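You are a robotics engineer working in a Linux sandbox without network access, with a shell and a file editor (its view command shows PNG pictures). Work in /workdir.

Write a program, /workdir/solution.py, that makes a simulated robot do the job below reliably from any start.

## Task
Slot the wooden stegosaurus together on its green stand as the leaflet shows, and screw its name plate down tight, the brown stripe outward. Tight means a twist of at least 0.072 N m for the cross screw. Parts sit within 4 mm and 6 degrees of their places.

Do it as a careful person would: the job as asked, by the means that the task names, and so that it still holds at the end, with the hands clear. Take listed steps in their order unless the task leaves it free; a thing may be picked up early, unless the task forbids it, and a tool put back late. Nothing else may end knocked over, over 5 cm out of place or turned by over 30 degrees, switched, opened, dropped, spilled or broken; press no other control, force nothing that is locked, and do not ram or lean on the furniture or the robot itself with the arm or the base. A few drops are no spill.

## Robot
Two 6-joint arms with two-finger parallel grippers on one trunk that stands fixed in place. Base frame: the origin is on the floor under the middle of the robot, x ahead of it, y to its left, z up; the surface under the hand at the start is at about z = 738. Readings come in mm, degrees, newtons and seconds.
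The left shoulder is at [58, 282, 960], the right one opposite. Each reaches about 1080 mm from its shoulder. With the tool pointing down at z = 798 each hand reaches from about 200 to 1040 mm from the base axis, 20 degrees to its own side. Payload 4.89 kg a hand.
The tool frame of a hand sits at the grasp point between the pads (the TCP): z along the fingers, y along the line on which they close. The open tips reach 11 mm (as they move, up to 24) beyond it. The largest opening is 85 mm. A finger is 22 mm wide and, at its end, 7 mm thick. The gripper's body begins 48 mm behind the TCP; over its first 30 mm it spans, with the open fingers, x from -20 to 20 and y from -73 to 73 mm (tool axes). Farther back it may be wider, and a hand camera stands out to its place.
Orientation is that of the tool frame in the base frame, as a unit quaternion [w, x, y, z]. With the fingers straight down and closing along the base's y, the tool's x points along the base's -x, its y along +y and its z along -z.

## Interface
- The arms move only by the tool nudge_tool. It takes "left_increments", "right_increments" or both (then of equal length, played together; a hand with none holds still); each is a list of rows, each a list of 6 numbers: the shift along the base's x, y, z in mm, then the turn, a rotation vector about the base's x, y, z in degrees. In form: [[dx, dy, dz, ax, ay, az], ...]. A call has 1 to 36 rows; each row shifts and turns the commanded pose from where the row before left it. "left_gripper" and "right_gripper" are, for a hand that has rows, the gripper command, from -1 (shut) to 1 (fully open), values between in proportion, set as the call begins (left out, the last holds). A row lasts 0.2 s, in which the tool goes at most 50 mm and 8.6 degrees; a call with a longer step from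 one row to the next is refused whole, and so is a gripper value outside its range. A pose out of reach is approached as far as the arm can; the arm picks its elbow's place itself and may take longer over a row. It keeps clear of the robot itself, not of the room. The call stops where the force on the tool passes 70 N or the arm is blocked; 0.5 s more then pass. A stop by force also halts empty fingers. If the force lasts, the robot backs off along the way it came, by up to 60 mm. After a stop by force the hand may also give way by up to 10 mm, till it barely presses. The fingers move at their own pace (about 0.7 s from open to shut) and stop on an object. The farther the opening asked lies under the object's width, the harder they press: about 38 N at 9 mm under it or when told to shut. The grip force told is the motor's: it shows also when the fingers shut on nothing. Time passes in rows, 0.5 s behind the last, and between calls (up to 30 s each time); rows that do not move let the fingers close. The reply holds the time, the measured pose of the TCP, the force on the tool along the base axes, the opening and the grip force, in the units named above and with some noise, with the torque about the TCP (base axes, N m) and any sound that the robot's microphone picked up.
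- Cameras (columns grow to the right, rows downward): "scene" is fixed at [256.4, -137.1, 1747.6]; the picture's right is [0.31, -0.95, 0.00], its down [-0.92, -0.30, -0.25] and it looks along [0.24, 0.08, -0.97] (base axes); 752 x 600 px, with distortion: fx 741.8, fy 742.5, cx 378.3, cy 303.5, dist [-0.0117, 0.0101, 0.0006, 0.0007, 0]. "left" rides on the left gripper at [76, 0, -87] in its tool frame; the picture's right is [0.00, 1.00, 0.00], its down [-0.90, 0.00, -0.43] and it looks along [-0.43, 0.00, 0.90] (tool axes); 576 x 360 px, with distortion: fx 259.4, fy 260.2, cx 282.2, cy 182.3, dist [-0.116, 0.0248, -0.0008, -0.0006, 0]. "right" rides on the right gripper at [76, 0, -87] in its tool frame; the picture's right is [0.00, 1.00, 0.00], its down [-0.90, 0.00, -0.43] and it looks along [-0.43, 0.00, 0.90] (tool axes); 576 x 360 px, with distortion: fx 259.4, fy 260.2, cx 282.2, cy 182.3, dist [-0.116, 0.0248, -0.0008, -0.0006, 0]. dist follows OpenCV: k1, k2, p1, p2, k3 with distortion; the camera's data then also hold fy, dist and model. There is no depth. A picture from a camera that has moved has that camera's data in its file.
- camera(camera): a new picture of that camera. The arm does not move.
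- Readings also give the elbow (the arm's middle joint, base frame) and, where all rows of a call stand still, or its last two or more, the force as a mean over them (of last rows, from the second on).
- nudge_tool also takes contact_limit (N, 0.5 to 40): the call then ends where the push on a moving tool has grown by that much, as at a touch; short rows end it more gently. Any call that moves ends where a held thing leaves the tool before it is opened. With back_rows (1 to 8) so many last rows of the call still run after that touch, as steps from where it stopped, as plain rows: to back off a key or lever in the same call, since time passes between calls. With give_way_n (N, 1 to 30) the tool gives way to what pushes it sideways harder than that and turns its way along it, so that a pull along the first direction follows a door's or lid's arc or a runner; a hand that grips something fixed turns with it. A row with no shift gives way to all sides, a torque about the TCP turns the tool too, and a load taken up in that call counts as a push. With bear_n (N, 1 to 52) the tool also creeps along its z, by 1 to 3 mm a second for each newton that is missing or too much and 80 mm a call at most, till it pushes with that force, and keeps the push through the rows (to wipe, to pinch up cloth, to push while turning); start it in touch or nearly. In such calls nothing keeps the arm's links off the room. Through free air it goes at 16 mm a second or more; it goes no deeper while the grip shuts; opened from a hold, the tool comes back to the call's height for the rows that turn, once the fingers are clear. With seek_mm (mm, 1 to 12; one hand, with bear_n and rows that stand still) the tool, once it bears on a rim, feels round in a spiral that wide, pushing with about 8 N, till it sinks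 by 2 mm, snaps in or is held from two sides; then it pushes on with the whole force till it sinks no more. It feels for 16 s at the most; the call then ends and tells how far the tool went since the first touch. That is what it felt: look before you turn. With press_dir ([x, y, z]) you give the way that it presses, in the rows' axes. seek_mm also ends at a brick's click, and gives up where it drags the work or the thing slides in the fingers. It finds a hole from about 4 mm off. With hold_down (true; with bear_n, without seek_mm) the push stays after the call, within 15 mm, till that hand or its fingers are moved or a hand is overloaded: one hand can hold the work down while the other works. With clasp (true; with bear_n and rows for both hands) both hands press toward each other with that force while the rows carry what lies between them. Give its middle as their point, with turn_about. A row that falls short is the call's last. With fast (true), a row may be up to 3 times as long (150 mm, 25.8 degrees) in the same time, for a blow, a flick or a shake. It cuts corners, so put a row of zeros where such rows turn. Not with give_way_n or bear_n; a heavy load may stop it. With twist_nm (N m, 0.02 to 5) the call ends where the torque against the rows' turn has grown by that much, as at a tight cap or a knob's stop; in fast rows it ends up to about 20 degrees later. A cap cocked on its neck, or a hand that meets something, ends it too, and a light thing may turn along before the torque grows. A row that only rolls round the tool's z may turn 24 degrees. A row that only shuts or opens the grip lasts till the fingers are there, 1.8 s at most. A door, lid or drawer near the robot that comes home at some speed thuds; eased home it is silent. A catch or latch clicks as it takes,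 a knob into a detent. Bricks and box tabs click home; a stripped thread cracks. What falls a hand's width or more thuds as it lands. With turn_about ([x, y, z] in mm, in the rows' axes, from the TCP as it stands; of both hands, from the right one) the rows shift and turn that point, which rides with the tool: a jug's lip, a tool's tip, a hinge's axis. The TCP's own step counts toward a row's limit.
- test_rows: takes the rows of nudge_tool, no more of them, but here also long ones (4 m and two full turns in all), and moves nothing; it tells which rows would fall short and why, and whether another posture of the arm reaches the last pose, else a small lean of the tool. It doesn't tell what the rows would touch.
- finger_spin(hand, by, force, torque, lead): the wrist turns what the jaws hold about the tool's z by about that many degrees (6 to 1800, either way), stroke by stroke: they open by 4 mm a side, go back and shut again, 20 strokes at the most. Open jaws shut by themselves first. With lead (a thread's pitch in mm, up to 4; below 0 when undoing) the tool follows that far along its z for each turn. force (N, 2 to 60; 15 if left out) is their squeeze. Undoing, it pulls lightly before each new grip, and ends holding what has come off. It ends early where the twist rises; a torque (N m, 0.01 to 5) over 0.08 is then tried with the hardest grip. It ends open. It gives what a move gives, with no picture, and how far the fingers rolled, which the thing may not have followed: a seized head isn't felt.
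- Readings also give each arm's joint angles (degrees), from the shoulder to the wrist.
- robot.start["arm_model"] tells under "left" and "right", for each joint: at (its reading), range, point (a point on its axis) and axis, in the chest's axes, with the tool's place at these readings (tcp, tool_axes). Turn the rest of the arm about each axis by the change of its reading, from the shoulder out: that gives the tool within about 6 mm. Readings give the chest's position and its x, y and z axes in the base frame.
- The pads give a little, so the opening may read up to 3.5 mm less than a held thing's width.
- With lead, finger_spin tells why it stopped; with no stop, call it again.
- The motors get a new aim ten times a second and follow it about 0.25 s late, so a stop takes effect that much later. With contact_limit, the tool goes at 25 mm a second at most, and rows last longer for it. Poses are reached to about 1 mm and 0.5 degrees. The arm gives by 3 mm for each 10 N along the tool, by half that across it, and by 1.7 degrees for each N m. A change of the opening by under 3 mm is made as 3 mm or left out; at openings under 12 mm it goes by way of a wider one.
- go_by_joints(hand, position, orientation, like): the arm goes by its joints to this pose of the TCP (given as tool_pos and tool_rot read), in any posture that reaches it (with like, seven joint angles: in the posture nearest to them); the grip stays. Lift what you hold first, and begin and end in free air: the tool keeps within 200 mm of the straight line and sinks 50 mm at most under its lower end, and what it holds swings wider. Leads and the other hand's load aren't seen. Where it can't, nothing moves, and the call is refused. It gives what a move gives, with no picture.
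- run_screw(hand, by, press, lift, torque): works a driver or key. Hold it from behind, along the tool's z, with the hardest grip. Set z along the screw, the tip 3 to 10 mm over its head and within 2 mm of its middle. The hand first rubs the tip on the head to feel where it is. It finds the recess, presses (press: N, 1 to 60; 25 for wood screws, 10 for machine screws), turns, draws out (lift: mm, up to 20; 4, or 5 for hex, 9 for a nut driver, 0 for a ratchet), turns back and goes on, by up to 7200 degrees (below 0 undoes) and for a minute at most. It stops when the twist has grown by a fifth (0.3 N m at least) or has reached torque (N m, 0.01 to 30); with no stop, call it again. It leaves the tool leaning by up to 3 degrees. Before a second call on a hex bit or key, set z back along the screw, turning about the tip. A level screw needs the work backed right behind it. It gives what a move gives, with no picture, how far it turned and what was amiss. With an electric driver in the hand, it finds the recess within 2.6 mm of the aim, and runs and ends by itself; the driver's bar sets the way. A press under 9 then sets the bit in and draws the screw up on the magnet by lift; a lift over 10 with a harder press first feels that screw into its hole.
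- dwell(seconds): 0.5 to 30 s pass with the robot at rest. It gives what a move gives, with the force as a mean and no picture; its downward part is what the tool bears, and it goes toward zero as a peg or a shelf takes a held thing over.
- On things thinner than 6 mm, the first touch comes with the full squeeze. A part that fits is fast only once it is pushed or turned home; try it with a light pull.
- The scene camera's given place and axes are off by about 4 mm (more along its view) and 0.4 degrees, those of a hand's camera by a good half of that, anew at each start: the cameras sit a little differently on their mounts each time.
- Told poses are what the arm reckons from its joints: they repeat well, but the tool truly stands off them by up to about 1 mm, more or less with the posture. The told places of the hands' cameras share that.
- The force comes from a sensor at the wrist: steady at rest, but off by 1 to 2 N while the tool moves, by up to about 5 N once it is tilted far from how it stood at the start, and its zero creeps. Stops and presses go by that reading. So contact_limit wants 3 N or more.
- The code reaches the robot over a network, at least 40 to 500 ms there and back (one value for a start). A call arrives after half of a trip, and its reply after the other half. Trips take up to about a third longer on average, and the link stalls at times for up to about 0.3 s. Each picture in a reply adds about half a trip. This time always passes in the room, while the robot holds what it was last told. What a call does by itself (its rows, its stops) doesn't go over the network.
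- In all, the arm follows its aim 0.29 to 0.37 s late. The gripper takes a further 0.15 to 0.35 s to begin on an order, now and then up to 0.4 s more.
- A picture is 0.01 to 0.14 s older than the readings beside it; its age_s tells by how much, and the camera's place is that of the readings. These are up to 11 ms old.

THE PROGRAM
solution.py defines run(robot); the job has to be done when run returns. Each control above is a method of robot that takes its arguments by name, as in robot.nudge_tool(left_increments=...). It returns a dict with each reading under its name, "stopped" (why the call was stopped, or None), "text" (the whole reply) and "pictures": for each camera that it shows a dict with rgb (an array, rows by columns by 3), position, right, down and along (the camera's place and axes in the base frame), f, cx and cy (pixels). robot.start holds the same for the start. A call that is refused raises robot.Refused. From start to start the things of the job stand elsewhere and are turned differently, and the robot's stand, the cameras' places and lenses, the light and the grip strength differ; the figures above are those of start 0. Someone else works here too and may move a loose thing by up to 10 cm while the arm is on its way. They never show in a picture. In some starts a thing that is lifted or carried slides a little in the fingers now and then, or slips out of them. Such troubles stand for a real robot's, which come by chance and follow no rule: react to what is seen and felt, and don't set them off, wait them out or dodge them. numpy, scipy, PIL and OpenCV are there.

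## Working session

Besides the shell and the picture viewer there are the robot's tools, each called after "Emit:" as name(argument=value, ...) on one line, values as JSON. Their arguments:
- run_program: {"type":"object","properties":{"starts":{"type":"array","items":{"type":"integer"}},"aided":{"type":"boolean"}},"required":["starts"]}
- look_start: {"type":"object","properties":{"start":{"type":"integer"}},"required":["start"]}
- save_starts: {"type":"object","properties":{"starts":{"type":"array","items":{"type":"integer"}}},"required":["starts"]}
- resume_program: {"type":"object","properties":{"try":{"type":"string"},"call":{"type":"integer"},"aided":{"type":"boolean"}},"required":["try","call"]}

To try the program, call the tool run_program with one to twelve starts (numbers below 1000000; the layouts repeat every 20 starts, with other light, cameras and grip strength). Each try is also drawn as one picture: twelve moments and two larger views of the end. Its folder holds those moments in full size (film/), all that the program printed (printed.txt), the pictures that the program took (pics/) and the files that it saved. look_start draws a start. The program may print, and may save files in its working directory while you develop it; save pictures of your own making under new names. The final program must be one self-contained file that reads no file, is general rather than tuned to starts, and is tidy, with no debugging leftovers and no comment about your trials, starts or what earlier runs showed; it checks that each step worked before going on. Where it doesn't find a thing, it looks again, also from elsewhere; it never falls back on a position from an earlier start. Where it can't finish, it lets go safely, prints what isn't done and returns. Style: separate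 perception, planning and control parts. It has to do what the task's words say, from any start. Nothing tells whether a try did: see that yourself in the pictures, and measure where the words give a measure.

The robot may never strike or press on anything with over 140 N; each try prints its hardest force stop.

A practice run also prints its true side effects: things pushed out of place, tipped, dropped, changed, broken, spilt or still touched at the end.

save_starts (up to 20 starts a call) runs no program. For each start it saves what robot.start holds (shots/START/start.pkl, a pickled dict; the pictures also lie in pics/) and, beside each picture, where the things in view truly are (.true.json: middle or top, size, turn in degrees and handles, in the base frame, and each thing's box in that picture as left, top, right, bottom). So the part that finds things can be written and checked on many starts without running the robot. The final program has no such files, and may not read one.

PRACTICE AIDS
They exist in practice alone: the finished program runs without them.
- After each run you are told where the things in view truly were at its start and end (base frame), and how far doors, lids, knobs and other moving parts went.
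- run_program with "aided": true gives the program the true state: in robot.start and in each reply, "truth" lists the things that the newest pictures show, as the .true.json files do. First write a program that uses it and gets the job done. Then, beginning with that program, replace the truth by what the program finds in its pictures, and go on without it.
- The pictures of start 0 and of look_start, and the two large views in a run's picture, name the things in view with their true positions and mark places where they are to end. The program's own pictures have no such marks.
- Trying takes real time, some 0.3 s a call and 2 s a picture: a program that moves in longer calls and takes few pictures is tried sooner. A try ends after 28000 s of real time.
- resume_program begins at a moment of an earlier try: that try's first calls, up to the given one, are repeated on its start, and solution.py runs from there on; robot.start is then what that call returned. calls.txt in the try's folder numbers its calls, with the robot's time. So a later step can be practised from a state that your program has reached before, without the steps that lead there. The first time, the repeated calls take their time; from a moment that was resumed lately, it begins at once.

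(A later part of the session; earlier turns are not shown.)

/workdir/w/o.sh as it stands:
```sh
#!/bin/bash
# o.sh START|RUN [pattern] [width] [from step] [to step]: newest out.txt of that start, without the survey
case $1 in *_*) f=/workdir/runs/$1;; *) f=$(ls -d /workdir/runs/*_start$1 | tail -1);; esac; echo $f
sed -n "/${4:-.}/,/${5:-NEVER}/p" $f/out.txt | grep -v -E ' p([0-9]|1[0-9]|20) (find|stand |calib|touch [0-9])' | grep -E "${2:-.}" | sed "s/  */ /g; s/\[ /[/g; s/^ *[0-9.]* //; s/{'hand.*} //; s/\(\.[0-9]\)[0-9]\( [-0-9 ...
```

Emit:
run_program(starts=[60,61,62,63,64,69], aided=true)

```text
start 60: the program ran to its end; ended at 3277 s after 1158 calls; force stops 0; side effects: none; picture: runs/039_start60/film.png
truly, at the start (base frame, mm): dinosaur stand middle [522.0, -134.0, 746.0], turned -91.0 degrees; short leg frame middle [594.0, -404.0, 784.0], turned -22.0 degrees; tall leg frame middle [511.0, 207.0, 793.0], turned 43.0 degrees; red rib middle [444.0, 144.0, 781.0], turned 43.0 degrees; orange rib middle [551.0, -387.0, 791.0], turned -22.0 degrees; yellow rib middle [477.0, 175.0, 787.0], turned 43.0 degrees; blue rib middle [410.0, 113.0, 774.0], turned 43.0 degrees; tail spike piece middle [508.0, -370.0, 766.0], turned -22.0 degrees; dinosaur backbone middle [643.0, -105.0, 790.0], turned -81.0 degrees; dinosaur head middle [603.0, 96.0, 750.0], turned -165.0 degrees; name plate middle [378.0, -76.0, 760.0], turned -81.0 degrees; cross screw middle [322.0, -94.0, 742.0], turned -156.0 degrees; cross screw middle [325.0, -3.0, 742.0], turned 136.0 degrees; red round brick middle [500.0, 344.0, 750.0], turned 97.0 degrees; slotted stand middle [461.0, 160.0, 745.0], turned -47.0 degrees; stubby screwdriver middle [410.0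, -277.0, 790.0], turned 95.0 degrees
truly, at the end (base frame, mm): dinosaur stand middle [515.0, -126.0, 746.0], turned -90.0 degrees; short leg frame middle [534.0, -62.0, 784.0], turned -90.0 degrees; tall leg frame middle [534.0, -190.0, 793.0], turned 90.0 degrees; red rib middle [534.0, -94.0, 844.0], turned 91.0 degrees; orange rib middle [534.0, -126.0, 851.0], turned -90.0 degrees; yellow rib middle [534.0, -158.0, 852.0], turned 90.0 degrees; blue rib middle [534.0, -222.0, 836.0], turned -90.0 degrees; tail spike piece middle [534.0, -256.0, 832.0], turned -89.0 degrees; dinosaur backbone middle [534.0, -140.0, 826.0], turned -90.0 degrees; dinosaur head middle [534.0, 13.0, 827.0], turned -90.0 degrees; name plate middle [472.0, -127.0, 756.0], turned -90.0 degrees; cross screw middle [472.0, -164.0, 754.0], turned -147.0 degrees; cross screw middle [472.0, -88.0, 754.0], turned -61.0 degrees; yellow two-by-two sloped brick middle [479.0, 469.0, 750.0], turned 96.0 degrees; yellow two-by-three building plate middle [401.0, 448.0, 743.0], turned -80.0 degrees; stubby screwdriver middle [409.0, -277.0, 790.0], turned 154.0 degrees
All done.

start 61: the program ran to its end; ended at 1667 s after 732 calls; force stops 0; side effects: none; picture: runs/039_start61/film.png
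truly, at the start (base frame, mm): dinosaur stand middle [545.0, 64.0, 751.0], turned -83.0 degrees; short leg frame middle [631.0, -146.0, 789.0], turned 14.0 degrees; tall leg frame middle [599.0, 320.0, 797.0], turned 4.0 degrees; red rib middle [507.0, 313.0, 786.0], turned 4.0 degrees; orange rib middle [586.0, -157.0, 796.0], turned 14.0 degrees; yellow rib middle [553.0, 316.0, 791.0], turned 4.0 degrees; blue rib middle [461.0, 309.0, 779.0], turned 4.0 degrees; tail spike piece middle [541.0, -168.0, 771.0], turned 14.0 degrees; dinosaur backbone middle [680.0, 134.0, 795.0], turned -84.0 degrees; dinosaur head middle [489.0, 221.0, 754.0], turned -4.0 degrees; name plate middle [406.0, 87.0, 765.0], turned -75.0 degrees; cross screw middle [631.0, 89.0, 746.0], turned 32.0 degrees; cross screw middle [750.0, 36.0, 746.0], turned 136.0 degrees; stubby screwdriver middle [459.0, -110.0, 795.0], turned 101.0 degrees; white two-by-three brick middle [453.0, 551.0, 755.0], turned -82.0 degrees; red round brick middle [540.0, 527.0, 755.0], turned 98.0 degrees
truly, at the end (base frame, mm): dinosaur stand middle [546.0, 63.0, 751.0], turned -84.0 degrees; short leg frame middle [631.0, -146.0, 789.0], turned 14.0 degrees; tall leg frame middle [599.0, 320.0, 797.0], turned 4.0 degrees; red rib middle [507.0, 313.0, 786.0], turned 4.0 degrees; orange rib middle [586.0, -157.0, 796.0], turned 14.0 degrees; yellow rib middle [553.0, 316.0, 791.0], turned 4.0 degrees; blue rib middle [461.0, 309.0, 779.0], turned 4.0 degrees; tail spike piece middle [541.0, -168.0, 771.0], turned 14.0 degrees; dinosaur backbone middle [680.0, 134.0, 795.0], turned -84.0 degrees; dinosaur head middle [489.0, 221.0, 754.0], turned -4.0 degrees; name plate middle [504.0, 58.0, 761.0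], turned -83.0 degrees; cross screw middle [499.0, 96.0, 762.0], turned -113.0 degrees; cross screw middle [535.0, -13.0, 762.0], turned -4.0 degrees; white two-by-three brick middle [453.0, 551.0, 755.0], turned -82.0 degrees; red round brick middle [540.0, 527.0, 755.0], turned 98.0 degrees; purple two-by-two brick middle [527.0, 587.0, 755.0], turned -79.0 degrees
Couldn't fit the screw 2: the screw 2 wasn't found.
Not done: fit screw 2

start 62: the program ran to its end; ended at 759 s after 306 calls; force stops 0; side effects: none; picture: runs/039_start62/film.png
truly, at the start (base frame, mm): dinosaur stand middle [470.0, -174.0, 742.0], turned -86.0 degrees; short leg frame middle [497.0, -341.0, 780.0], turned -4.0 degrees; tall leg frame middle [509.0, 91.0, 789.0], turned -33.0 degrees; red rib middle [432.0, 141.0, 777.0], turned -33.0 degrees; orange rib middle [451.0, -338.0, 787.0], turned -4.0 degrees; yellow rib middle [470.0, 116.0, 783.0], turned -33.0 degrees; blue rib middle [393.0, 166.0, 770.0], turned -33.0 degrees; tail spike piece middle [405.0, -335.0, 762.0], turned -4.0 degrees; dinosaur backbone middle [634.0, -197.0, 786.0], turned -98.0 degrees; dinosaur head middle [579.0, -79.0, 746.0], turned -101.0 degrees; name plate middle [356.0, -174.0, 756.0], turned -94.0 degrees; cross screw middle [593.0, -36.0, 738.0], turned -62.0 degrees; cross screw middle [439.0, -41.0, 738.0], turned -60.0 degrees; red round brick middle [557.0, 313.0, 746.0], turned 85.0 degrees; purple two-by-two brick middle [559.0, 375.0, 746.0], turned -91.0 degrees; stegosaurus leaflet middle [804.0, -148.0, 867.0], turned -88.0 degrees
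truly, at the end (base frame, mm): dinosaur stand middle [468.0, -173.0, 742.0], turned -88.0 degrees; short leg frame middle [497.0, -341.0, 780.0], turned -4.0 degrees; tall leg frame middle [509.0, 91.0, 789.0], turned -33.0 degrees; red rib middle [432.0, 141.0, 777.0], turned -33.0 degrees; orange rib middle [451.0, -338.0, 787.0], turned -4.0 degrees; yellow rib middle [470.0, 116.0, 783.0], turned -33.0 degrees; blue rib middle [393.0, 166.0, 770.0], turned -33.0 degrees; tail spike piece middle [405.0, -335.0, 762.0], turned -4.0 degrees; dinosaur backbone middle [634.0, -197.0, 786.0], turned -98.0 degrees; dinosaur head middle [579.0, -79.0, 746.0], turned -101.0 degrees; name plate middle [426.0, -175.0, 752.0], turned -87.0 degrees; cross screw middle [424.0, -137.0, 753.0], turned 128.0 degrees; cross screw middle [427.0, -213.0, 753.0], turned 172.0 degrees; stubby screwdriver middle [342.0, -377.0, 787.0], turned 82.0 degrees; pink two-by-three brick middle [416.0, 434.0, 746.0], turned -93.0 degrees; yellow two-by-three building plate middle [483.0, 435.0, 740.0], turned -92.0 degrees
Couldn't tighten the screw 1: the left arm has no free way.
Not done: tighten screw 1

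start 63: the program ran to its end; ended at 1568 s after 581 calls; force stops 0; side effects: none; picture: runs/039_start63/film.png
truly, at the start (base frame, mm): dinosaur stand middle [773.0, -34.0, 746.0], turned -80.0 degrees; short leg frame middle [730.0, -266.0, 784.0], turned 39.0 degrees; tall leg frame middle [819.0, 213.0, 793.0], turned -20.0 degrees; red rib middle [732.0, 244.0, 781.0], turned -20.0 degrees; orange rib middle [694.0, -295.0, 791.0], turned 39.0 degrees; yellow rib middle [775.0, 229.0, 787.0], turned -20.0 degrees; blue rib middle [689.0, 260.0, 774.0], turned -20.0 degrees; tail spike piece middle [658.0, -324.0, 766.0], turned 39.0 degrees; dinosaur backbone middle [916.0, 21.0, 790.0], turned -81.0 degrees; dinosaur head middle [766.0, 126.0, 750.0], turned -170.0 degrees; name plate middle [622.0, 58.0, 760.0], turned -88.0 degrees; cross screw middle [681.0, -113.0, 742.0], turned 151.0 degrees; cross screw middle [849.0, -272.0, 742.0], turned 171.0 degrees; stubby screwdriver middle [630.0, -146.0, 790.0], turned 88.0 degrees; fittings stand middle [626.0, -38.0, 756.0], turned -88.0 degrees; slotted stand middle [754.0, 237.0, 745.0], turned -110.0 degrees
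truly, at the end (base frame, mm): dinosaur stand middle [762.0, -32.0, 746.0], turned -69.0 degrees; short leg frame middle [757.0, 35.0, 784.0], turned 110.0 degrees; tall leg frame middle [802.0, -85.0, 793.0], turned -69.0 degrees; red rib middle [769.0, 5.0, 844.0], turned -70.0 degrees; orange rib middle [780.0, -25.0, 851.0], turned 111.0 degrees; yellow rib middle [791.0, -55.0, 852.0], turned -69.0 degrees; blue rib middle [814.0, -115.0, 836.0], turned -69.0 degrees; tail spike piece middle [825.0, -147.0, 833.0], turned 111.0 degrees; dinosaur backbone middle [785.0, -38.0, 826.0], turned -69.0 degrees; dinosaur head middle [731.0, 105.0, 827.0], turned -69.0 degrees; name plate middle [721.0, -47.0, 756.0], turned -69.0 degrees; cross screw middle [735.0, -83.0, 754.0], turned -30.0 degrees; cross screw middle [708.0, -11.0, 754.0], turned -36.0 degrees; pink two-by-three brick middle [662.0, 514.0, 750.0], turned -87.0 degrees; white two-by-three brick middle [733.0, 443.0, 750.0], turned -88.0 degrees; yellow two-by-three building plate middle [729.0, 522.0, 743.0], turned -86.0 degrees
All done.

start 64: the program ran to its end; ended at 1799 s after 631 calls; force stops 0; side effects: none; picture: runs/039_start64/film.png
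truly, at the start (base frame, mm): dinosaur stand middle [611.0, -16.0, 738.0], turned -103.0 degrees; short leg frame middle [506.0, -257.0, 776.0], turned -13.0 degrees; tall leg frame middle [607.0, 153.0, 785.0], turned -25.0 degrees; red rib middle [523.0, 192.0, 773.0], turned -25.0 degrees; orange rib middle [462.0, -246.0, 783.0], turned -13.0 degrees; yellow rib middle [565.0, 172.0, 779.0], turned -25.0 degrees; blue rib middle [482.0, 211.0, 766.0], turned -25.0 degrees; tail spike piece middle [417.0, -236.0, 758.0], turned -13.0 degrees; dinosaur backbone middle [738.0, -56.0, 782.0], turned -101.0 degrees; dinosaur head middle [570.0, 299.0, 742.0], turned 131.0 degrees; name plate middle [492.0, 60.0, 752.0], turned -109.0 degrees; cross screw middle [617.0, 304.0, 734.0], turned -177.0 degrees; cross screw middle [687.0, -309.0, 734.0], turned 76.0 degrees; stubby screwdriver middle [424.0, -132.0, 783.0], turned 67.0 degrees; fittings stand middle [461.0, -31.0, 748.0], turned -109.0 degrees; slotted stand middle [462.0, -246.0, 737.0], turned -103.0 degrees
truly, at the end (base frame, mm): dinosaur stand middle [594.0, -21.0, 738.0], turned -98.0 degrees; short leg frame middle [621.0, 39.0, 776.0], turned 82.0 degrees; tall leg frame middle [604.0, -87.0, 785.0], turned -98.0 degrees; red rib middle [617.0, 8.0, 836.0], turned -98.0 degrees; orange rib middle [613.0, -24.0, 843.0], turned 83.0 degrees; yellow rib middle [608.0, -55.0, 844.0], turned -96.0 degrees; blue rib middle [599.0, -119.0, 829.0], turned -98.0 degrees; tail spike piece middle [595.0, -153.0, 825.0], turned -97.0 degrees; dinosaur backbone middle [611.0, -37.0, 818.0], turned -98.0 degrees; dinosaur head middle [632.0, 114.0, 819.0], turned -98.0 degrees; name plate middle [551.0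, -16.0, 748.0], turned -98.0 degrees; cross screw middle [556.0, 22.0, 746.0], turned -1.0 degrees; cross screw middle [546.0, -53.0, 746.0], turned -5.0 degrees; corrugated card middle [501.0, -482.0, 744.0], turned -99.0 degrees; daisy blotter middle [590.0, -497.0, 744.0], turned -99.0 degrees; drying rest middle [590.0, -497.0, 736.0], turned -99.0 degrees
All done.

start 69: the program ran to its end; ended at 1149 s after 436 calls; force stops 0; side effects: none; picture: runs/039_start69/film.png
truly, at the start (base frame, mm): dinosaur stand middle [879.0, -117.0, 755.0], turned -97.0 degrees; short leg frame middle [912.0, -369.0, 793.0], turned -23.0 degrees; tall leg frame middle [931.0, 127.0, 802.0], turned 0.0 degrees; red rib middle [839.0, 126.0, 790.0], turned 0.0 degrees; orange rib middle [870.0, -351.0, 800.0], turned -23.0 degrees; yellow rib middle [885.0, 126.0, 796.0], turned 0.0 degrees; blue rib middle [793.0, 126.0, 783.0], turned 0.0 degrees; tail spike piece middle [828.0, -333.0, 775.0], turned -23.0 degrees; dinosaur backbone middle [1012.0, -105.0, 799.0], turned -91.0 degrees; dinosaur head middle [721.0, 4.0, 759.0], turned -158.0 degrees; name plate middle [773.0, -132.0, 769.0], turned -96.0 degrees; cross screw middle [681.0, -318.0, 751.0], turned 107.0 degrees; cross screw middle [884.0, 17.0, 751.0], turned 11.0 degrees; stubby screwdriver middle [750.0, -335.0, 799.0], turned 80.0 degrees; fittings stand middle [762.0, -228.0, 765.0], turned -96.0 degrees; pink two-by-three brick middle [835.0, 425.0, 759.0], turned -95.0 degrees
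truly, at the end (base frame, mm): dinosaur stand middle [879.0, -117.0, 755.0], turned -97.0 degrees; short leg frame middle [912.0, -369.0, 793.0], turned -23.0 degrees; tall leg frame middle [931.0, 127.0, 802.0], turned 0.0 degrees; red rib middle [839.0, 126.0, 790.0], turned 0.0 degrees; orange rib middle [870.0, -351.0, 800.0], turned -23.0 degrees; yellow rib middle [885.0, 126.0, 796.0], turned 0.0 degrees; blue rib middle [793.0, 126.0, 783.0], turned 0.0 degrees; tail spike piece middle [828.0, -333.0, 775.0], turned -23.0 degrees; dinosaur backbone middle [1012.0, -105.0, 799.0], turned -91.0 degrees; dinosaur head middle [721.0, 4.0, 759.0], turned -158.0 degrees; name plate middle [837.0, -112.0, 765.0], turned -97.0 degrees; cross screw middle [728.0, -58.0, 751.0], turned 91.0 degrees; cross screw middle [733.0, -50.0, 751.0], turned 107.0 degrees; stubby screwdriver middle [750.0, -335.0, 799.0], turned 80.0 degrees
Couldn't fit the screw 1: the screw 1 isn't where it was.
Not done: fit screw 1
```

```bash
cd /workdir/w; ./o.sh 61 "" 170 "STEP fit screw 1" | grep -v "> nudge" | head -90
```

```text
/workdir/runs/039_start61
c92 p28 STEP fit screw 1
c98 p31 screw [630.5 88.6 746.1] 0.46 [631.3 96.6 744.4 | 0.0 -78.0 85.0]
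c98 p31 TRUTH oss screw [631 89 746] y32 t78 rel[-14. 88. -13.]; oss screw [750 36 746] y136 t78 rel[53. 200. -13.]
c98 p31 stopover right [20.8 0.0 15.5 | -103.7 -29.2 96.8] [538.1 -69.4 744.8 | 0.0 -78.0 85.0]
c102 p32 hover screw 1 0.43 [631.3 97.0 744.5 | 0.0 -77.9 87.4] [0.0 -0.0 -0.3 | 2.3 0.0 0.4]
c102 p32 TRUTH oss screw [631 89 746] y32 t78 rel[-14. 88. -13.]; oss screw [750 36 746] y136 t78 rel[53. 200. -13.]
c105 p32 low -0.35
c107 p32 grasp screw 1 8.8 12.00 [0.2 -0.4 3.2]
c126 p38 screw [534.7 -81.2 746.1] 0.45 [544.5 -76.4 744.5 | -0.0 -78.0 23.6]
c126 p38 TRUTH oss screw [537 -80 746] y-28 t78 rel[142. -25. -13.]; oss screw [750 36 746] y136 t78 rel[53. 200. -13.]
c126 p38 plan screw 1 right [23.8 0.0 1.3 | 180.0 -78.0 180.0] 0.00 left [0.0 0.0 35.0 | 180.0 0.0 180.0] 0.00
c129 p39 hover screw 1 0.45 [545.3 -78.2 744.5 | -0.0 -77.9 16.9] [-0.0 -2.0 -0.0 | -6.6 -0.0 -1.4]
c129 p39 TRUTH oss screw [537 -80 746] y-28 t78 rel[142. -25. -13.]; oss screw [750 36 746] y136 t78 rel[53. 200. -13.]
c132 p39 low -0.18
c134 p39 grasp screw 1 4.1 4.00 [0. -0.2 0.8]
c141 p41 offered [-0.5 0.4 -0.3 | 0.0 0.0 -0.1] [-0.1 -0.0 0.2 | -0.0 0.7 0.3] [0.5 0.3 0.6]
c144 p41 low 1.07
c146 p41 grasp screw 1 9.2 9.00 [1.1 1.1 0.4]
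c151 p42 sighted [0.1 -0.2 -0.0 | -0.4 -0.7 -0.0] [0.4 0.6 0.5] [1.1 0.1 0.0 | 0.0 0.0 0.4]
c153 p43 sighted [-0.0 -0.3 -0.0 | -1.0 -0.0 0.0] [0.4 0.6 0.3] [1.0 0.1 0.0 | 0.0 0.0 0.5]
c156 p43 gauge [5.7 -5.2 6.9 | 0.1 -0.1 -0.1] [0.7 -0.5 -0.1]
c158 p43 tap [0.5 -0.2 -0.1 | -0.2 0.1 -0.1] [0.3 -0.1 0.3]
c161 p43 > finger_spin ['fingers rolled: 759.0', 'strokes: 7']
c164 p44 seated screw 1 0.35 [0.4 -0.1 -3.6 | -1.2 -0.8 0.0] name plate 0.55 [0.1 0.0 0.0 | 0.0 0.0 0.1]
c164 p44 TRUTH ame plate [504 58 761] y-83 t0 rel[1. -42. 2.]; oss screw [499 96 762] y-113 t0 rel[-38. -43. 3.]; oss screw [750 36 746] y136 t78 rel[48. 200. -13.]
c164 p44 STEP fit screw 2
c170 p47 screw [750.5 33.1 746.1] 0.47 [750.6 43.5 744.5 | -0.0 -78.0 84.8]
c170 p47 TRUTH oss screw [499 96 762] y-113 t0 rel[-38. -43. 3.]; oss screw [750 36 746] y136 t78 rel[48. 200. -13.]
c170 p47 stopover right [20.2 5.2 18.4 | -103.7 -29.2 96.8] [538.1 -69.4 744.8 | 0.0 -78.0 84.8]
c174 p48 hover screw 2 0.49 [750.9 43.8 744.5 | 0.0 -78.0 85.9] [0.0 -0.2 -0.3 | 1.1 -0.0 0.2]
c174 p48 TRUTH oss screw [499 96 762] y-113 t0 rel[-38. -43. 3.]; oss screw [750 36 746] y136 t78 rel[48. 200. -13.]
c177 p48 low -0.19
c179 p48 grasp screw 2 9.7 12.00 [-0.5 -0.6 0.5]
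c198 p54 screw [537.4 -79.4 746.1] 0.46 [544.3 -72.7 744.6 | -0.0 -78.0 36.1]
c198 p54 TRUTH oss screw [499 96 762] y-113 t0 rel[-38. -43. 3.]; oss screw [538 -78 746] y115 t78 rel[139. -23. -13.]
c198 p54 plan screw 2 right [23.8 0.0 1.3 | 180.0 -78.0 180.0] 0.00 left [0.0 0.0 35.0 | 180.0 0.0 180.0] 0.00
c201 p55 hover screw 2 0.49 [544.5 -73.6 744.6 | 0.0 -78.0 41.0] [-0.0 -0.9 0.3 | 4.7 -0.0 1.0]
c201 p55 TRUTH oss screw [499 96 762] y-113 t0 rel[-38. -43. 3.]; oss screw [538 -78 746] y115 t78 rel[139. -23. -13.]
c204 p55 low 0.01
c206 p55 grasp screw 2 4.1 4.00 [-0.1 -0.5 0.8]
c209 p55 TROUBLE the screw 2 isn't where it was
c211 p55 STEP fit screw 2
c224 p61 screw [329.8 96.6 746.1] 0.21 [332.1 97.1 744.4 | 0.0 -78.0 1.7]
c224 p61 TRUTH oss screw [499 96 762] y-113 t0 rel[-38. -43. 3.]; oss screw [535 -13 762] y-4 t78 rel[74. -19. 3.]
c230 p64 screw [343.3 30.6 746.1] 0.17 [346.3 30.9 744.5 | 0.0 -78.0 5.6]
c230 p64 TRUTH oss screw [499 96 762] y-113 t0 rel[-38. -43. 3.]; oss screw [535 -13 762] y-4 t78 rel[74. -19. 3.]
c237 p67 screw [355.3 -68.3 746.1] 0.17 [356.5 -64.6 744.5 | 0.0 -78.0 87.3]
c237 p67 TRUTH oss screw [499 96 762] y-113 t0 rel[-38. -43. 3.]; oss screw [535 -13 762] y-4 t78 rel[74. -19. 3.]
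c243 p70 screw [349.3 -6.8 746.1] 0.21 [342.9 1.3 744.5 | 0.0 -78.0 101.0]
c243 p70 TRUTH oss screw [499 96 762] y-113 t0 rel[-38. -43. 3.]; oss screw [535 -13 762] y-4 t78 rel[74. -19. 3.]
c272 p83 screw [427.8 117.5 746.1] 0.23 [434.2 117.5 744.5 | -0.0 -78.0 10.6]
c272 p83 TRUTH oss screw [499 96 762] y-113 t0 rel[-38. -43. 3.]; oss screw [535 -13 762] y-4 t78 rel[74. -19. 3.]
c279 p86 screw [721.8 -14.5 746.1] 0.14 [729.7 -15.0 744.4 | -0.0 -78.0 -0.1]
c279 p86 TRUTH oss screw [499 96 762] y-113 t0 rel[-38. -43. 3.]; oss screw [535 -13 762] y-4 t78 rel[74. -19. 3.]
c286 p89 screw [778.8 23. 746.1] 0.20 [777.9 19.0 744.5 | 0.0 -78.0 -110.7]
c286 p89 TRUTH oss screw [499 96 762] y-113 t0 rel[-38. -43. 3.]; oss screw [535 -13 762] y-4 t78 rel[74. -19. 3.]
c292 p92 screw [520.8 228.5 746.1] 0.19 [529.2 228.1 744.5 | 0.0 -78.0 -2.2]
c292 p92 TRUTH oss screw [499 96 762] y-113 t0 rel[-38. -43. 3.]; oss screw [535 -13 762] y-4 t78 rel[74. -19. 3.]
c319 p105 screw [313.8 -296.5 746.1] 0.20 [326.5 -293.8 744.4 | -0.0 -78.0 1.9]
c319 p105 TRUTH oss screw [499 96 762] y-113 t0 rel[-38. -43. 3.]; oss screw [535 -13 762] y-4 t78 rel[74. -19. 3.]
c325 p108 screw [283.8 375.5 746.1] 0.18 [296.0 377.1 744.4 | 0.0 -78.0 1.9]
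c325 p108 TRUTH oss screw [499 96 762] y-113 t0 rel[-38. -43. 3.]; oss screw [535 -13 762] y-4 t78 rel[74. -19. 3.]
c331 p111 screw [309.3 -167.5 746.1] 0.21 [305.1 -170.8 744.5 | -0.0 -78.0 -125.4]
c331 p111 TRUTH oss screw [499 96 762] y-113 t0 rel[-38. -43. 3.]; oss screw [535 -13 762] y-4 t78 rel[74. -19. 3.]
c337 p114 screw [261.3 -224.5 746.1] 0.21 [260.3 -215.6 744.5 | 0.0 -78.0 90.5]
c337 p114 TRUTH oss screw [499 96 762] y-113 t0 rel[-38. -43. 3.]; oss screw [535 -13 762] y-4 t78 rel[74. -19. 3.]
c366 p127 screw [249.3 117.5 746.1] 0.28 [248.7 123.2 744.5 | -0.0 -78.0 93.8]
c366 p127 TRUTH oss screw [499 96 762] y-113 t0 rel[-38. -43. 3.]; oss screw [535 -13 762] y-4 t78 rel[74. -19. 3.]
c372 p130 screw [306.3 242. 746.1] 0.22 [318.5 242.9 744.4 | 0.0 -78.0 7.1]
c372 p130 TRUTH oss screw [499 96 762] y-113 t0 rel[-38. -43. 3.]; oss screw [535 -13 762] y-4 t78 rel[74. -19. 3.]
c378 p133 screw [315.3 129.5 746.1] 0.26 [320.9 130.5 744.5 | 0.0 -78.0 5.7]
c378 p133 TRUTH oss screw [499 96 762] y-113 t0 rel[-38. -43. 3.]; oss screw [535 -13 762] y-4 t78 rel[74. -19. 3.]
c384 p136 screw [222.3 90.5 746.1] 0.24 [219.1 99.8 744.5 | -0.0 -78.0 96.4]
c384 p136 TRUTH oss screw [499 96 762] y-113 t0 rel[-38. -43. 3.]; oss screw [535 -13 762] y-4 t78 rel[74. -19. 3.]
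c384 p136 TROUBLE the screw 2 wasn't found
c385 p136 STEP fit screw 2
c397 p142 screw [331.3 96.6 746.1] 0.21 [334.1 96.2 744.5 | -0.0 -78.0 8.4]
c397 p142 TRUTH oss screw [499 96 762] y-113 t0 rel[-38. -43. 3.]; oss screw [535 -13 762] y-4 t78 rel[74. -19. 3.]
c403 p145 screw [340.3 27.6 746.1] 0.20 [343.0 27.2 744.5 | -0.0 -78.0 -0.0]
c403 p145 TRUTH oss screw [499 96 762] y-113 t0 rel[-38. -43. 3.]; oss screw [535 -13 762] y-4 t78 rel[74. -19. 3.]
c410 p148 screw [350.8 -6.8 746.1] 0.18 [354.8 -5.9 744.5 | -0.0 -78.0 6.9]
c410 p148 TRUTH oss screw [499 96 762] y-113 t0 rel[-38. -43. 3.]; oss screw [535 -13 762] y-4 t78 rel[74. -19. 3.]
c416 p151 screw [356.8 -71.3 746.1] 0.18 [356.6 -66.2 744.5 | -0.0 -78.0 87.1]
c416 p151 TRUTH oss screw [499 96 762] y-113 t0 rel[-38. -43. 3.]; oss screw [535 -13 762] y-4 t78 rel[74. -19. 3.]
c445 p164 screw [778.8 21.5 746.1] 0.19 [785.5 21.6 744.5 | -0.0 -78.0 -0.0]
c445 p164 TRUTH oss screw [499 96 762] y-113 t0 rel[-38. -43. 3.]; oss screw [535 -13 762] y-4 t78 rel[74. -19. 3.]
c452 p167 screw [723.3 -14.5 746.1] 0.14 [730.6 -14.7 744.4 | -0.0 -78.0 1.7]
c452 p167 TRUTH oss screw [499 96 762] y-113 t0 rel[-38. -43. 3.]; oss screw [535 -13 762] y-4 t78 rel[74. -19. 3.]
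c459 p170 screw [520.8 228.5 746.1] 0.20 [526.2 231.0 744.5 | -0.0 -78.0 22.0]
```

```bash
cd /workdir/w; cat src/35_search.py
```

```text
# ======================================================================================
# Perception: finding things
# ======================================================================================

# Evidence from which a thing is taken to be where it was fitted, no other place is tried, and no wider fit.
LIKELY, SURE, CLEAR = 0.24, 0.38, 0.6


class Chart:
    """A square of the table's plan, onto whose levels the pictures are laid."""

    CELL, COARSE = 3.0, 6

    def __init__(self, pictures, middle, span):
        self.pictures, self.count = pictures, int(2 * span / self.CELL / self.COARSE) * self.COARSE
        self.corner = np.asarray(middle, float)[:2] - span
        self._layers, self._levels = {}, {}

    def _layer(self, z):
        """For each picture, the pixel that shows each cell of the level, and that pixel's weight."""
        if z not in self._layers:
            ticks = (np.arange(0, self.count, self.COARSE) + (self.COARSE - 1) / 2) * self.CELL
            x, y = np.meshgrid(ticks + self.corner[0], ticks + self.corner[1])
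            self._layers[z] = [np.float32(p.project(np.dstack([x, y, np.full_like(x, z)]))) for p in self.pictures]
        maps = [cv2.resize(coarse, (self.count, self.count)) for coarse in self._layers[z]]
        return [(pixels, sample(picture.open_view, pixels)) for picture, pixels in zip(self.pictures, maps)]

    def level(self, colour, z):
        """For each cell of the level, the share of the pictures that have the colour there."""
        z = 4 * round(z / 4)
        if (colour, z) not in self._levels:
            self._levels = {key: level for key, level in self._levels.items() if key[0] == colour}
            layer = self._layer(z)
            votes = sum(sample(p.tint(colour), pixels) * weight for p, (pixels, weight) in zip(self.pictures, layer))
            self._levels[colour, z] = votes / (sum(weight for _, weight in layer) + 0.7)
        return self._levels[colour, z]

    def fill(self, shape, pose):
        """The share of the shape at this pose that has its colour."""
        points = apply(pose, shape.faces[::max(1, len(shape.faces) // 40)])
        cells = np.clip(np.int32(np.round((points[:, :2] - self.corner) / self.CELL)), 0, self.count - 1)
        return np.mean([self.level(shape.colour, z)[row, column] for (column, row), z in zip(cells, points[:, 2])])

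    def _match(self, colour, points, weights):
        total = np.zeros((self.count, self.count), np.float32)
        for (x, y, z), weight in zip(points, weights):
            dx, dy = (int(np.clip(round(v / self.CELL), 1 - self.count, self.count - 1)) for v in (x, y))
            here = np.s_[max(-dy, 0):self.count - max(dy, 0), max(-dx, 0):self.count - max(dx, 0)]
            there = np.s_[max(dy, 0):self.count + min(dy, 0), max(dx, 0):self.count + min(dx, 0)]
            total[here] += np.float32(weight) * self.level(colour, z)[there]
        return total

    def guesses(self, shape, rest, count):
        """The poses, turned and shifted from the resting one, at which the shape best fills a patch of its colour."""
        random = np.random.default_rng(0)
        halo = shape.points + 7 * unit(shape.left + shape.right)
        halo = halo[cdist(halo, shape.cloud).min(1) > 6]
        inside = np.vstack([shape.faces, shape.points - unit(shape.left + shape.right)])
        if not shape.tinted.all():
            inside = shape.points[shape.tinted]
        lowest = apply(rest, shape.points)[:, 2].min()
        inside, halo = (random.permutation(p[p[:, 2] < lowest + 105])[:70] for p in (apply(rest, inside), apply(rest, halo)))
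        weights = np.r_[np.full(len(inside), 1 / len(inside)), np.full(len(halo), -0.8 / len(halo))]
        peaks = []
        for yaw in np.arange(0, 360, 6 if shape.radius > 60 else 15):
            score = self._match(shape.colour, apply(turn(z=yaw), np.vstack([inside, halo])), weights)
            for _ in range(count):
                _, best, _, cell = cv2.minMaxLoc(score)
                peaks.append((best, shift(*(self.corner + self.CELL * np.array(cell))) @ turn(z=yaw) @ rest))
                cv2.circle(score, cell, 6, -1, -1)
        chosen = []
        for score, pose in sorted(peaks, key=lambda peak: -peak[0])[:40 * count]:
            if len(chosen) < count and score > 0.05 and not any(is_near(pose, other, 16, 28) for other in chosen):
                chosen.append(pose)
        return chosen


def best_pictures(body, pictures, others, count):
    """The pictures that show the most of the body, and largest."""
    cloud = body.cloud[::max(1, len(body.shape.cloud) // 60)]
    others = [other for other in others if other is not body]
    worth = np.array([picture.shows(cloud, others).mean() / norm(picture.eye - body.middle) for picture in pictures])
    return [pictures[i] for i in np.argsort(-worth)[:count] if worth[i] > 0]


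def evidence(body, pictures, others):
    """From 0 to about 0.7: how well the pictures bear out the body's edges and its colour."""
    shape, score = body.shape, agreement(body, pictures, others)
    if not shape.colour or not score:
        return score
    skin = shape.faces if shape.tinted.all() else shape.points[shape.tinted]
    points, within = (apply(body.pose, p) for p in (skin, np.clip(skin, shape.box.low + 1.5, shape.box.high - 1.5)))
    tints = [sample(p.tint(shape.colour), p.project(within)[None])[0, p.shows(points, {body, *others})] for p in pictures]
    return score * float(ramp(np.concatenate(tints + [[0]]).mean(), 0.08, 0.4))


def likeliest(name, guesses, pictures, others, spread=(3, 3, 0.5, 0, 0, 4)):
    """The body that is fitted from the guess that the pictures bear out best, and how well they do."""
    best, most = None, 0.0
    for pose in guesses:
        body = Body(name, shape_of(name), pose)
        views = best_pictures(body, pictures, others, 5)
        level = inverse(pose) @ shift(*body.middle)
        Fit([body], views, [Freedom([body], spread, level)], others).search().refine()
        score = evidence(body, views, others)
        if score > most and is_possible(body, others):
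            best, most = body, score
    return best, most


def is_possible(body, others):
    """Whether the body has room of its own and, if it is the leaflet, faces the robot from beyond the rest."""
    if body.name == "leaflet":
        return body.pose[0, 1] > 0.5 and all(apply(inverse(body.pose), other.middle)[1] < 0 for other in others)
    return not any(overlap(body, other) for other in others)


def overlap(body, other):
    """Whether most of the body lies inside the other one."""
    if norm(body.middle - other.middle) > other.shape.radius:
        return False
    points = apply(inverse(other.pose), body.cloud)
    return np.mean(np.min([block.distance(points) for block in other.shape.blocks], axis=0) < 1.5) > 0.8


def distinct(shape, poses):
    """The poses without those at which the shape fills much the same space as at an earlier one."""
    kept = []
    for pose in poses:
        cloud = apply(pose, shape.cloud[::7])
        if all(cdist(cloud, apply(other, shape.cloud)).min(1).max() > 7 for other in kept):
            kept.append(pose)
    return kept


def stripe_contrast(plate, pictures, others):
    """How much darker the plate is where its stripe should be than along its other long edge."""
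    lines = [apply(plate.pose, [(x, y, PLATE_HEIGHT) for x in range(-44, 45, 4)]) for y in (-STRIPE_Y, STRIPE_Y)]
    ratios = [[0.0]]
    for picture in pictures:
        stripe, plain = (sample(picture.rgb, picture.project(line)[None])[0, :, 1] + 1 for line in lines)
        ratios.append(np.log(plain / stripe)[picture.shows(lines[0], others) & picture.shows(lines[1], others)])
    return float(np.median(np.concatenate(ratios)))


def right_way_round(plate, pictures, others):
    """The plate's pose with its stripe where the pictures show it; with none in sight it lies face down."""
    contrast = stripe_contrast(plate, best_pictures(plate, pictures, others, 4), others)
    if abs(contrast) < 0.15:
        return plate.pose @ shift(z=PLATE_HEIGHT) @ turn(x=180)
    return plate.pose if contrast > 0 else plate.pose @ turn(z=180)


def green_patches(pictures, level):
    """The middles of the green patches that may be the stand, the likeliest first."""
    patches = []
    for picture in pictures:
        for outline in cv2.findContours(np.uint8(picture.tint("green") > 0.5), cv2.RETR_EXTERNAL, cv2.CHAIN_APPROX_NONE)[0]:
            plan = picture.on_level(outline[:, 0], level)
            share = cv2.contourArea(np.float32(plan[:, :2])) / (STAND_LENGTH * STAND_WIDTH)
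            if len(outline) > 40 and 0.15 < share < 1.5 and 200 < plan[:, 0].mean() < 1100:
                patches.append((abs(share - 1), plan.mean(0)))
    return [middle for _, middle in sorted(patches, key=lambda patch: patch[0])]


def weighted_median(values, weights):
    order = np.argsort(values, axis=0)
    running = np.cumsum(np.take_along_axis(weights, order, 0), axis=0)
    middle = np.take_along_axis(order, np.argmax(running >= running[-1] / 2, axis=0)[None], 0)
    return np.take_along_axis(values, middle, 0)[0]


def table_marks(pictures, points, bodies):
    """For a grid of points on the table: how rough, how unlike its surround, how coloured and how often seen each is."""
    layers, views = [], []
    for picture in pictures:
        rgb = cv2.GaussianBlur(picture.rgb, (0, 0), 0.6)
        grey = rgb.mean(2)
        window = 2 * int(np.clip(16 * picture.focal[0] / (picture.eye[2] - points[0, 0, 2]), 8, 40)) + 1
        ground = np.float32(cv2.medianBlur(np.uint8(np.clip(grey, 0, 255)), window))
        rough = np.sqrt(np.maximum(cv2.cornerMinEigenVal(np.log(grey + 20), window // 8 * 2 + 1), 0)) * window
        unlike = np.abs(grey - ground) / (ground + 1) * (ground > 35)
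        coloured = np.ptp(cv2.GaussianBlur(rgb, (0, 0), 1), axis=2) / (rgb.max(2) + 15)
        view = picture.open_view.copy()
        for body in bodies:
            for block in body.shape.blocks:
                picture.blank(view, apply(body.pose, block.skin(8)))
        pixels = picture.project(points)
        layers.append(sample(np.dstack([rough, unlike, coloured]), pixels))
        views.append(sample(cv2.erode(view, np.ones((7, 7), np.uint8)), pixels) > 0.99)
    weights = [np.float32(view / norm(points - picture.eye) ** 3) for view, picture in zip(views, pictures)]
    rows = [weighted_median(np.array(values), np.dstack([shares] * 3)) for values, shares in zip(zip(*layers), zip(*weights))]
    return [*cv2.split(np.array(rows)), np.float32(sum(views))]


def glints(pictures, middle, span, bodies, count, views=3):
    """The places of small, rough, colourless things on the bare table, the clearest first."""
    cell = 1.5
    ticks = np.arange(-span, span, cell)
    points = np.dstack([*np.meshgrid(ticks, ticks), np.zeros((len(ticks),) * 2)]) + middle
    rough, unlike, coloured, seen = table_marks(pictures, points, bodies)

    def around(plan, blur, radius=0, percentile=50):
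        plan = cv2.GaussianBlur(plan, (0, 0), blur / cell)
        steps = {tuple(np.int32(np.round(heading(angle)[:2] * radius / cell))) for angle in range(0, 360, 20)}
        return np.percentile([np.roll(plan, step, (0, 1)) for step in steps], percentile, axis=0)

    score = np.maximum(np.minimum(around(rough, 2.5), 4.5) - around(rough * (seen > 0), 1.5, 17, 80), 0)
    score *= np.minimum(around(unlike, 3), 0.3) / (1 + 3 * around(unlike * (seen > 0), 1, 14, 80))
    score *= ramp(np.maximum(around(coloured, 2), around(coloured * (seen > 0), 1, 14, 80)), 0.2, 0.1)
    score *= cv2.erode(seen, cv2.getStructuringElement(cv2.MORPH_ELLIPSE, (13, 13))) >= views
    places = []
    for _ in range(count):
        _, best, _, spot = cv2.minMaxLoc(score)
        places += [points[spot[1], spot[0]]] * (best > 0.15)
        glints.scores.append(best) #DEV
        cv2.circle(score, spot, 9, 0, -1)
    return places
glints.scores = [] #DEV


def lying_screw(place, yaw):
    """The pose of a screw that lies on the table with its middle at this place and its tip that way."""
    return shift(*place) @ turn(z=yaw) @ turn(y=-78) @ shift(z=-SCREW_LENGTH / 2)


def resting_poses(name, level, fallen):
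    """The poses, but for place and yaw, in which a thing is set out on the table, or lies on a level after a fall."""
    if not fallen:
        heights = {"stand": STAND_HEIGHT, "backbone": REST_FLOOR, "screwdriver": DRIVER_FLOOR, "name plate": PLATE_SHELF}
        return [shift(z=level + heights.get(name, RACK_FLOOR * (name in RACKED)))]
    turns = {"backbone": [turn(x=90), turn(x=-90)], "head": [turn(x=angle) for angle in (0, 90, -90, 180)] + [turn(y=90)],
             "screwdriver": [turn(y=80)], "name plate": [turn()]}.get(name, [turn(y=90)])
    return [shift(z=level - apply(pose, shape_of(name).points)[:, 2].min()) @ pose for pose in turns]


def hints(name, world):
    """Where a thing is likely to be, given its seat and the holders and the held things that are known."""
    def slots(rack):
        return RACK_PITCH * (np.arange(len(RACKS[rack])) - (len(RACKS[rack]) - 1) / 2)

    offsets = {}
    if name in RACKS:
        offsets = {part: [shift(x, 0, -RACK_FLOOR) for x in slots(name)] for part in RACKS[name]}
    elif name in RACKED:
        offsets = {rack: [shift(x, 0, RACK_FLOOR) for x in slots(rack)] for rack in RACKS}
    elif name == "backbone rest":
        offsets = {"backbone": [shift(z=-REST_FLOOR)]}
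    elif name == "fittings stand":
        offsets = {"screwdriver": [turn(z=yaw) @ shift(-DRIVER_X, 0, -DRIVER_FLOOR) for yaw in range(0, 360, 8)]}
    elif name == "name plate":
        offsets = {"fittings stand": [shift(PLATE_X, 0, PLATE_SHELF) @ turn(z=yaw) for yaw in (0, 180)]}
    if name in SEATS and SEATS[name].is_ready(world):
        offsets[SEATS[name].base] = [raised(SEATS[name].pose, share * SEATS[name].bite) for share in (0, 0.5, 1)]
    return [world.bodies[other].pose @ offset for other in offsets if other in world.bodies for offset in offsets[other]]


def find(name, chart, world, fallen=False):
    """The body of that name, if the chart's pictures show it."""
    shape, others = shape_of(name), world.besides(*world.group(world.bodies[name]) if name in world.bodies else ())
    guesses = sorted(hints(name, world), key=lambda pose: -chart.fill(shape, pose))
    best, most = likeliest(name, distinct(shape, guesses[:16])[:6], chart.pictures, others)
    flat, aslant = (3, 3, 0.5, 0, 0, 4), (3, 3, 4, 7, 7, 5)
    falls = [(world.table + height, True, spread) for spread in (flat, aslant) for height in (0, STAND_HEIGHT)]
    for level, lying, spread in [(world.table, False, flat)] + falls * fallen:
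        for rest in resting_poses(name, level, lying):
            if most < SURE:
                body, score = likeliest(name, distinct(shape, chart.guesses(shape, rest, 8))[:5], chart.pictures, others, spread)
                best, most = (body, score) if score > most else (best, most)
    if name == "screwdriver" and best:
        best, most = likeliest(name, [best.pose @ turn(z=yaw) for yaw in range(0, 180, 15)], chart.pictures, others)
    note("find", name, most, best and best.pose) #DEV
    if most < LIKELY:
        return None
    if name == "name plate":
        best.pose = right_way_round(best, chart.pictures, others)
    return best


def find_stand(picture, near, table):
    """The stand in a picture from a camera that isn't calibrated yet, over a table of uncertain height."""
    guesses = Chart([picture], near, 300).guesses(SHAPES["stand"], shift(z=table + STAND_HEIGHT), 4)
    stand, _ = likeliest("stand", guesses, [picture], [], (4, 4, 12, 0, 0, 3))
    if stand:
        stand, score = likeliest("stand", [stand.pose, stand.pose @ turn(z=180)], [picture], [], (3, 3, 6, 0, 0, 2))
        note("stand", score, stand.pose) #DEV
        if score > LIKELY:
            return stand
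    return None


def calibrate(stand, pictures, height_spread):
    """Fits the stand and the mount of the camera that took the pictures; gives the mount's correction, or None."""
    mount = Freedom(pictures, (2, 2, 3, 0.3, 0.3, 0.3), separately=True)
    fit = Fit([stand], pictures, [Freedom([stand], (3, 3, height_spread, 0, 0, 2)), mount]).search().refine((4, 3, 2, 1.5, 1))
    turned = Body("stand", stand.shape, stand.pose @ turn(z=180))
    if agreement(turned, pictures) > agreement(stand, pictures):
        stand.pose = turned.pose
    fit.refine((1, 0.8, 0.8))
    note("calibrated", stand.pose, inverse(pictures[0].told) @ pictures[0].pose, np.array([agreement(stand, [p]) for p in pictures])) #DEV
    if min(agreement(stand, [picture]) for picture in pictures) < LIKELY:
        return None
    return inverse(pictures[0].told) @ pictures[0].pose


def finger_offset(hand, pictures):
    """How far the open fingers stand aside from their told place, as the hand's own pictures have it."""
    offsets = []
    for picture in map(copy.copy, pictures):
        told, picture.screens = picture.told @ inverse(hand.mount), []
        tips = Body("tips", finger_tips(FULL_OPENING), told)
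        Fit([tips], [picture], [Freedom([tips], (1, 1, 1, 0, 0, 0))]).search().refine()
        offsets.append((inverse(told) @ tips.pose)[1, 3])
    return shift(y=np.median(offsets))


def refit(body, pictures, world):
    """Fits a body anew near where it was, first along with what it sits in, and gives the evidence for it."""
    others, level = world.besides(), inverse(body.pose) @ shift(*body.middle)
    sway = 90 / body.shape.radius
    together = Freedom(dict.fromkeys([body, *world.group(body.root)]), (1.5, 1.5, 0.3, 0, 0, sway), level)
    Fit(list(dict.fromkeys([body, body.root])), pictures, [together], others).search().refine()
    Fit([body], pictures, [Freedom([body], (0.7, 0.7, 0.3, 0.5, 0.5, sway / 3), level)], others).refine()
    return evidence(body, pictures, others)


def find_screw(name, place, pictures, others):
    """The screw that lies at about this place, if close pictures show one."""
    guesses = [lying_screw(place, yaw) for yaw in range(0, 360, 30)]
    screw, score = likeliest(name, guesses, pictures, others, (2, 2, 0.3, 0, 0, 10))
    note("screw", place, score, screw and screw.pose) #DEV
    return screw if score > 0.3 else None


def fit_hold(hand, pictures, world):
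    """Finds how far the load has slid and turned between the pads, and gives the freedom that it has left there."""
    load, others, gripped = hand.load, world.besides(), hand.pose @ hand.gripped
    pads = inverse(hand.gripped) @ shift(z=finger_reach(hand.opening) - 6)
    cant, trials = 3 if load.name.startswith("screw") else 0, []
    for scale in (0.5, 1.5, 4) if load.shape.colour else (0.5,):
        load.pose = gripped
        slide = Freedom([load], (2 * scale, 0.35, 2 * scale, cant * scale, 4 * scale, 0), pads)
        Fit([load], pictures, [slide], others).search().search().refine()
        trials.append((evidence(load, pictures, others) - 0.015 * scale, load.pose))
        if trials[-1][0] > CLEAR:
            break
    load.pose = max(trials, key=lambda trial: trial[0])[1]
    if not is_near(load.pose, gripped, 2.5, 3):
        hand.gripped = inverse(hand.pose) @ load.pose
    return Freedom([load], (1, 0.3, 1, 0.5 + cant, 2, 0.5), pads)


def fit_root(root, own, watching, world):
    """Fits a body that stands on the table, as a hand's own pictures have it; gives the freedoms left."""
    pictures, group, others = own + watching, world.group(root), world.besides()
    height = resting_poses(root.name, world.table, False)[0][2, 3]
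    world.move(root, frame([*root.pose[:2, 3], height], UP, root.pose[:3, 1]))
    for scale in (1, 2.5):
        Fit([root], pictures, [Freedom(group, scale * np.array([2, 2, 0.3, 0, 0, 1]))], others).search().refine((1.5,))
        if evidence(root, pictures, others) > SURE:
            break
    freedoms = [Freedom(group, (1.5, 1.5, 1, 0.2, 0.2, 0.7))] + [Freedom([p], (1, 1, 1, 0.3, 0.3, 0.3)) for p in watching]
    Fit([root], pictures, freedoms, others).refine((2, 1.2))
    return freedoms


def fit_play(part, pictures, world):
    """Fits a part within the play that it has in its seat, be it home or not, and gives that freedom."""
    seat, group, others = SEATS[part.name], world.group(part), world.besides()
    play, home = Freedom(group, seat.play, shift(z=seat.joint)), seat.nearest(world, part)
    starts = [home, part.pose] + [raised(home, height) for height in np.arange(3, seat.bite + 1, 3)]
    if part.name == "backbone":
        starts += [home @ about((side * SLOT_X, 0, seat.joint), turn(y=side * angle)) for angle in (1.5, 3, 5) for side in (1, -1)]
    trials = []
    for pose in starts:
        world.move(part, pose)
        Fit([part], pictures, [play], others).search().refine((1.2,))
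        trials.append((evidence(part, pictures, others) - 0.025 * bool(trials), part.pose))
        if trials[-1][0] > CLEAR:
            break
    world.move(part, max(trials, key=lambda trial: trial[0])[1])
    return play


def sight_in(hand, own, watching, root, loose, world):
    """Fits what the hand holds, the body that it is bound for and some loose parts on that, all in one."""
    freedoms = fit_root(root, own, watching, world)
    freedoms.append(fit_hold(hand, own + watching, world))
    freedoms += [fit_play(part, own + watching, world) for part in loose]
    Fit([hand.load, root, *loose], own + watching, freedoms, world.besides()).refine((1.2, 0.8, 0.7))
    note("  sighted", inverse(hand.pose @ hand.hold) @ hand.load.pose, np.array([evidence(b, [p], world.besides()) for b in (hand.load, root, *loose) for p in own + watching]), *[inverse(SEATS[b.name].nearest(world, b)) @ b.pose for b in loose]) #DEV
    hand.hold = inverse(hand.pose) @ hand.load.pose


def follow_sway(backbone, before, after, world):
    """Moves the backbone as two pictures from one place show it to have swayed or sunk under a push."""
    group, start, fitted = world.group(backbone), backbone.pose, []
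    if SEATS["backbone"].height(world, backbone) > 2:
        fit_play(backbone, [after], world)
        return
    for picture in (before, after):
        for _ in range(2):
            Fit([backbone], [picture], [Freedom(group, (1.6, 0.6, 0, 0, 0, 0))], world.besides()).search().refine()
        fitted.append(backbone.pose)
    world.move(backbone, start @ inverse(fitted[0]) @ fitted[1])
    note("  swayed", inverse(start) @ fitted[0], inverse(start) @ backbone.pose) #DEV


def sight_offer(giver, own, taking, world):
    """Fits what a hand offers, along with its finger tips, as the picture of the hand that is to take it has them."""
    load, tips = giver.load, Body("tips", finger_tips(giver.opening), giver.pose)
    taking.screens = [(block, margin) for block, margin in taking.screens if block.distance(tips.cloud).min() > margin]
    slide = fit_hold(giver, [own], world)
    stand_off = Freedom([tips, load, own], (1, 1, 1, 0.3, 0.3, 0.3))
    Fit([tips, load], [taking], [stand_off], world.besides()).search().refine((1.5,))
    Fit([tips, load], [own, taking], [slide, stand_off], world.besides()).refine()
    note("  offered", inverse(giver.pose) @ tips.pose, inverse(tips.pose @ giver.hold) @ load.pose, np.array([evidence(b, [p], world.besides()) for b, p in ((load, own), (load, taking), (tips, taking))])) #DEV
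```

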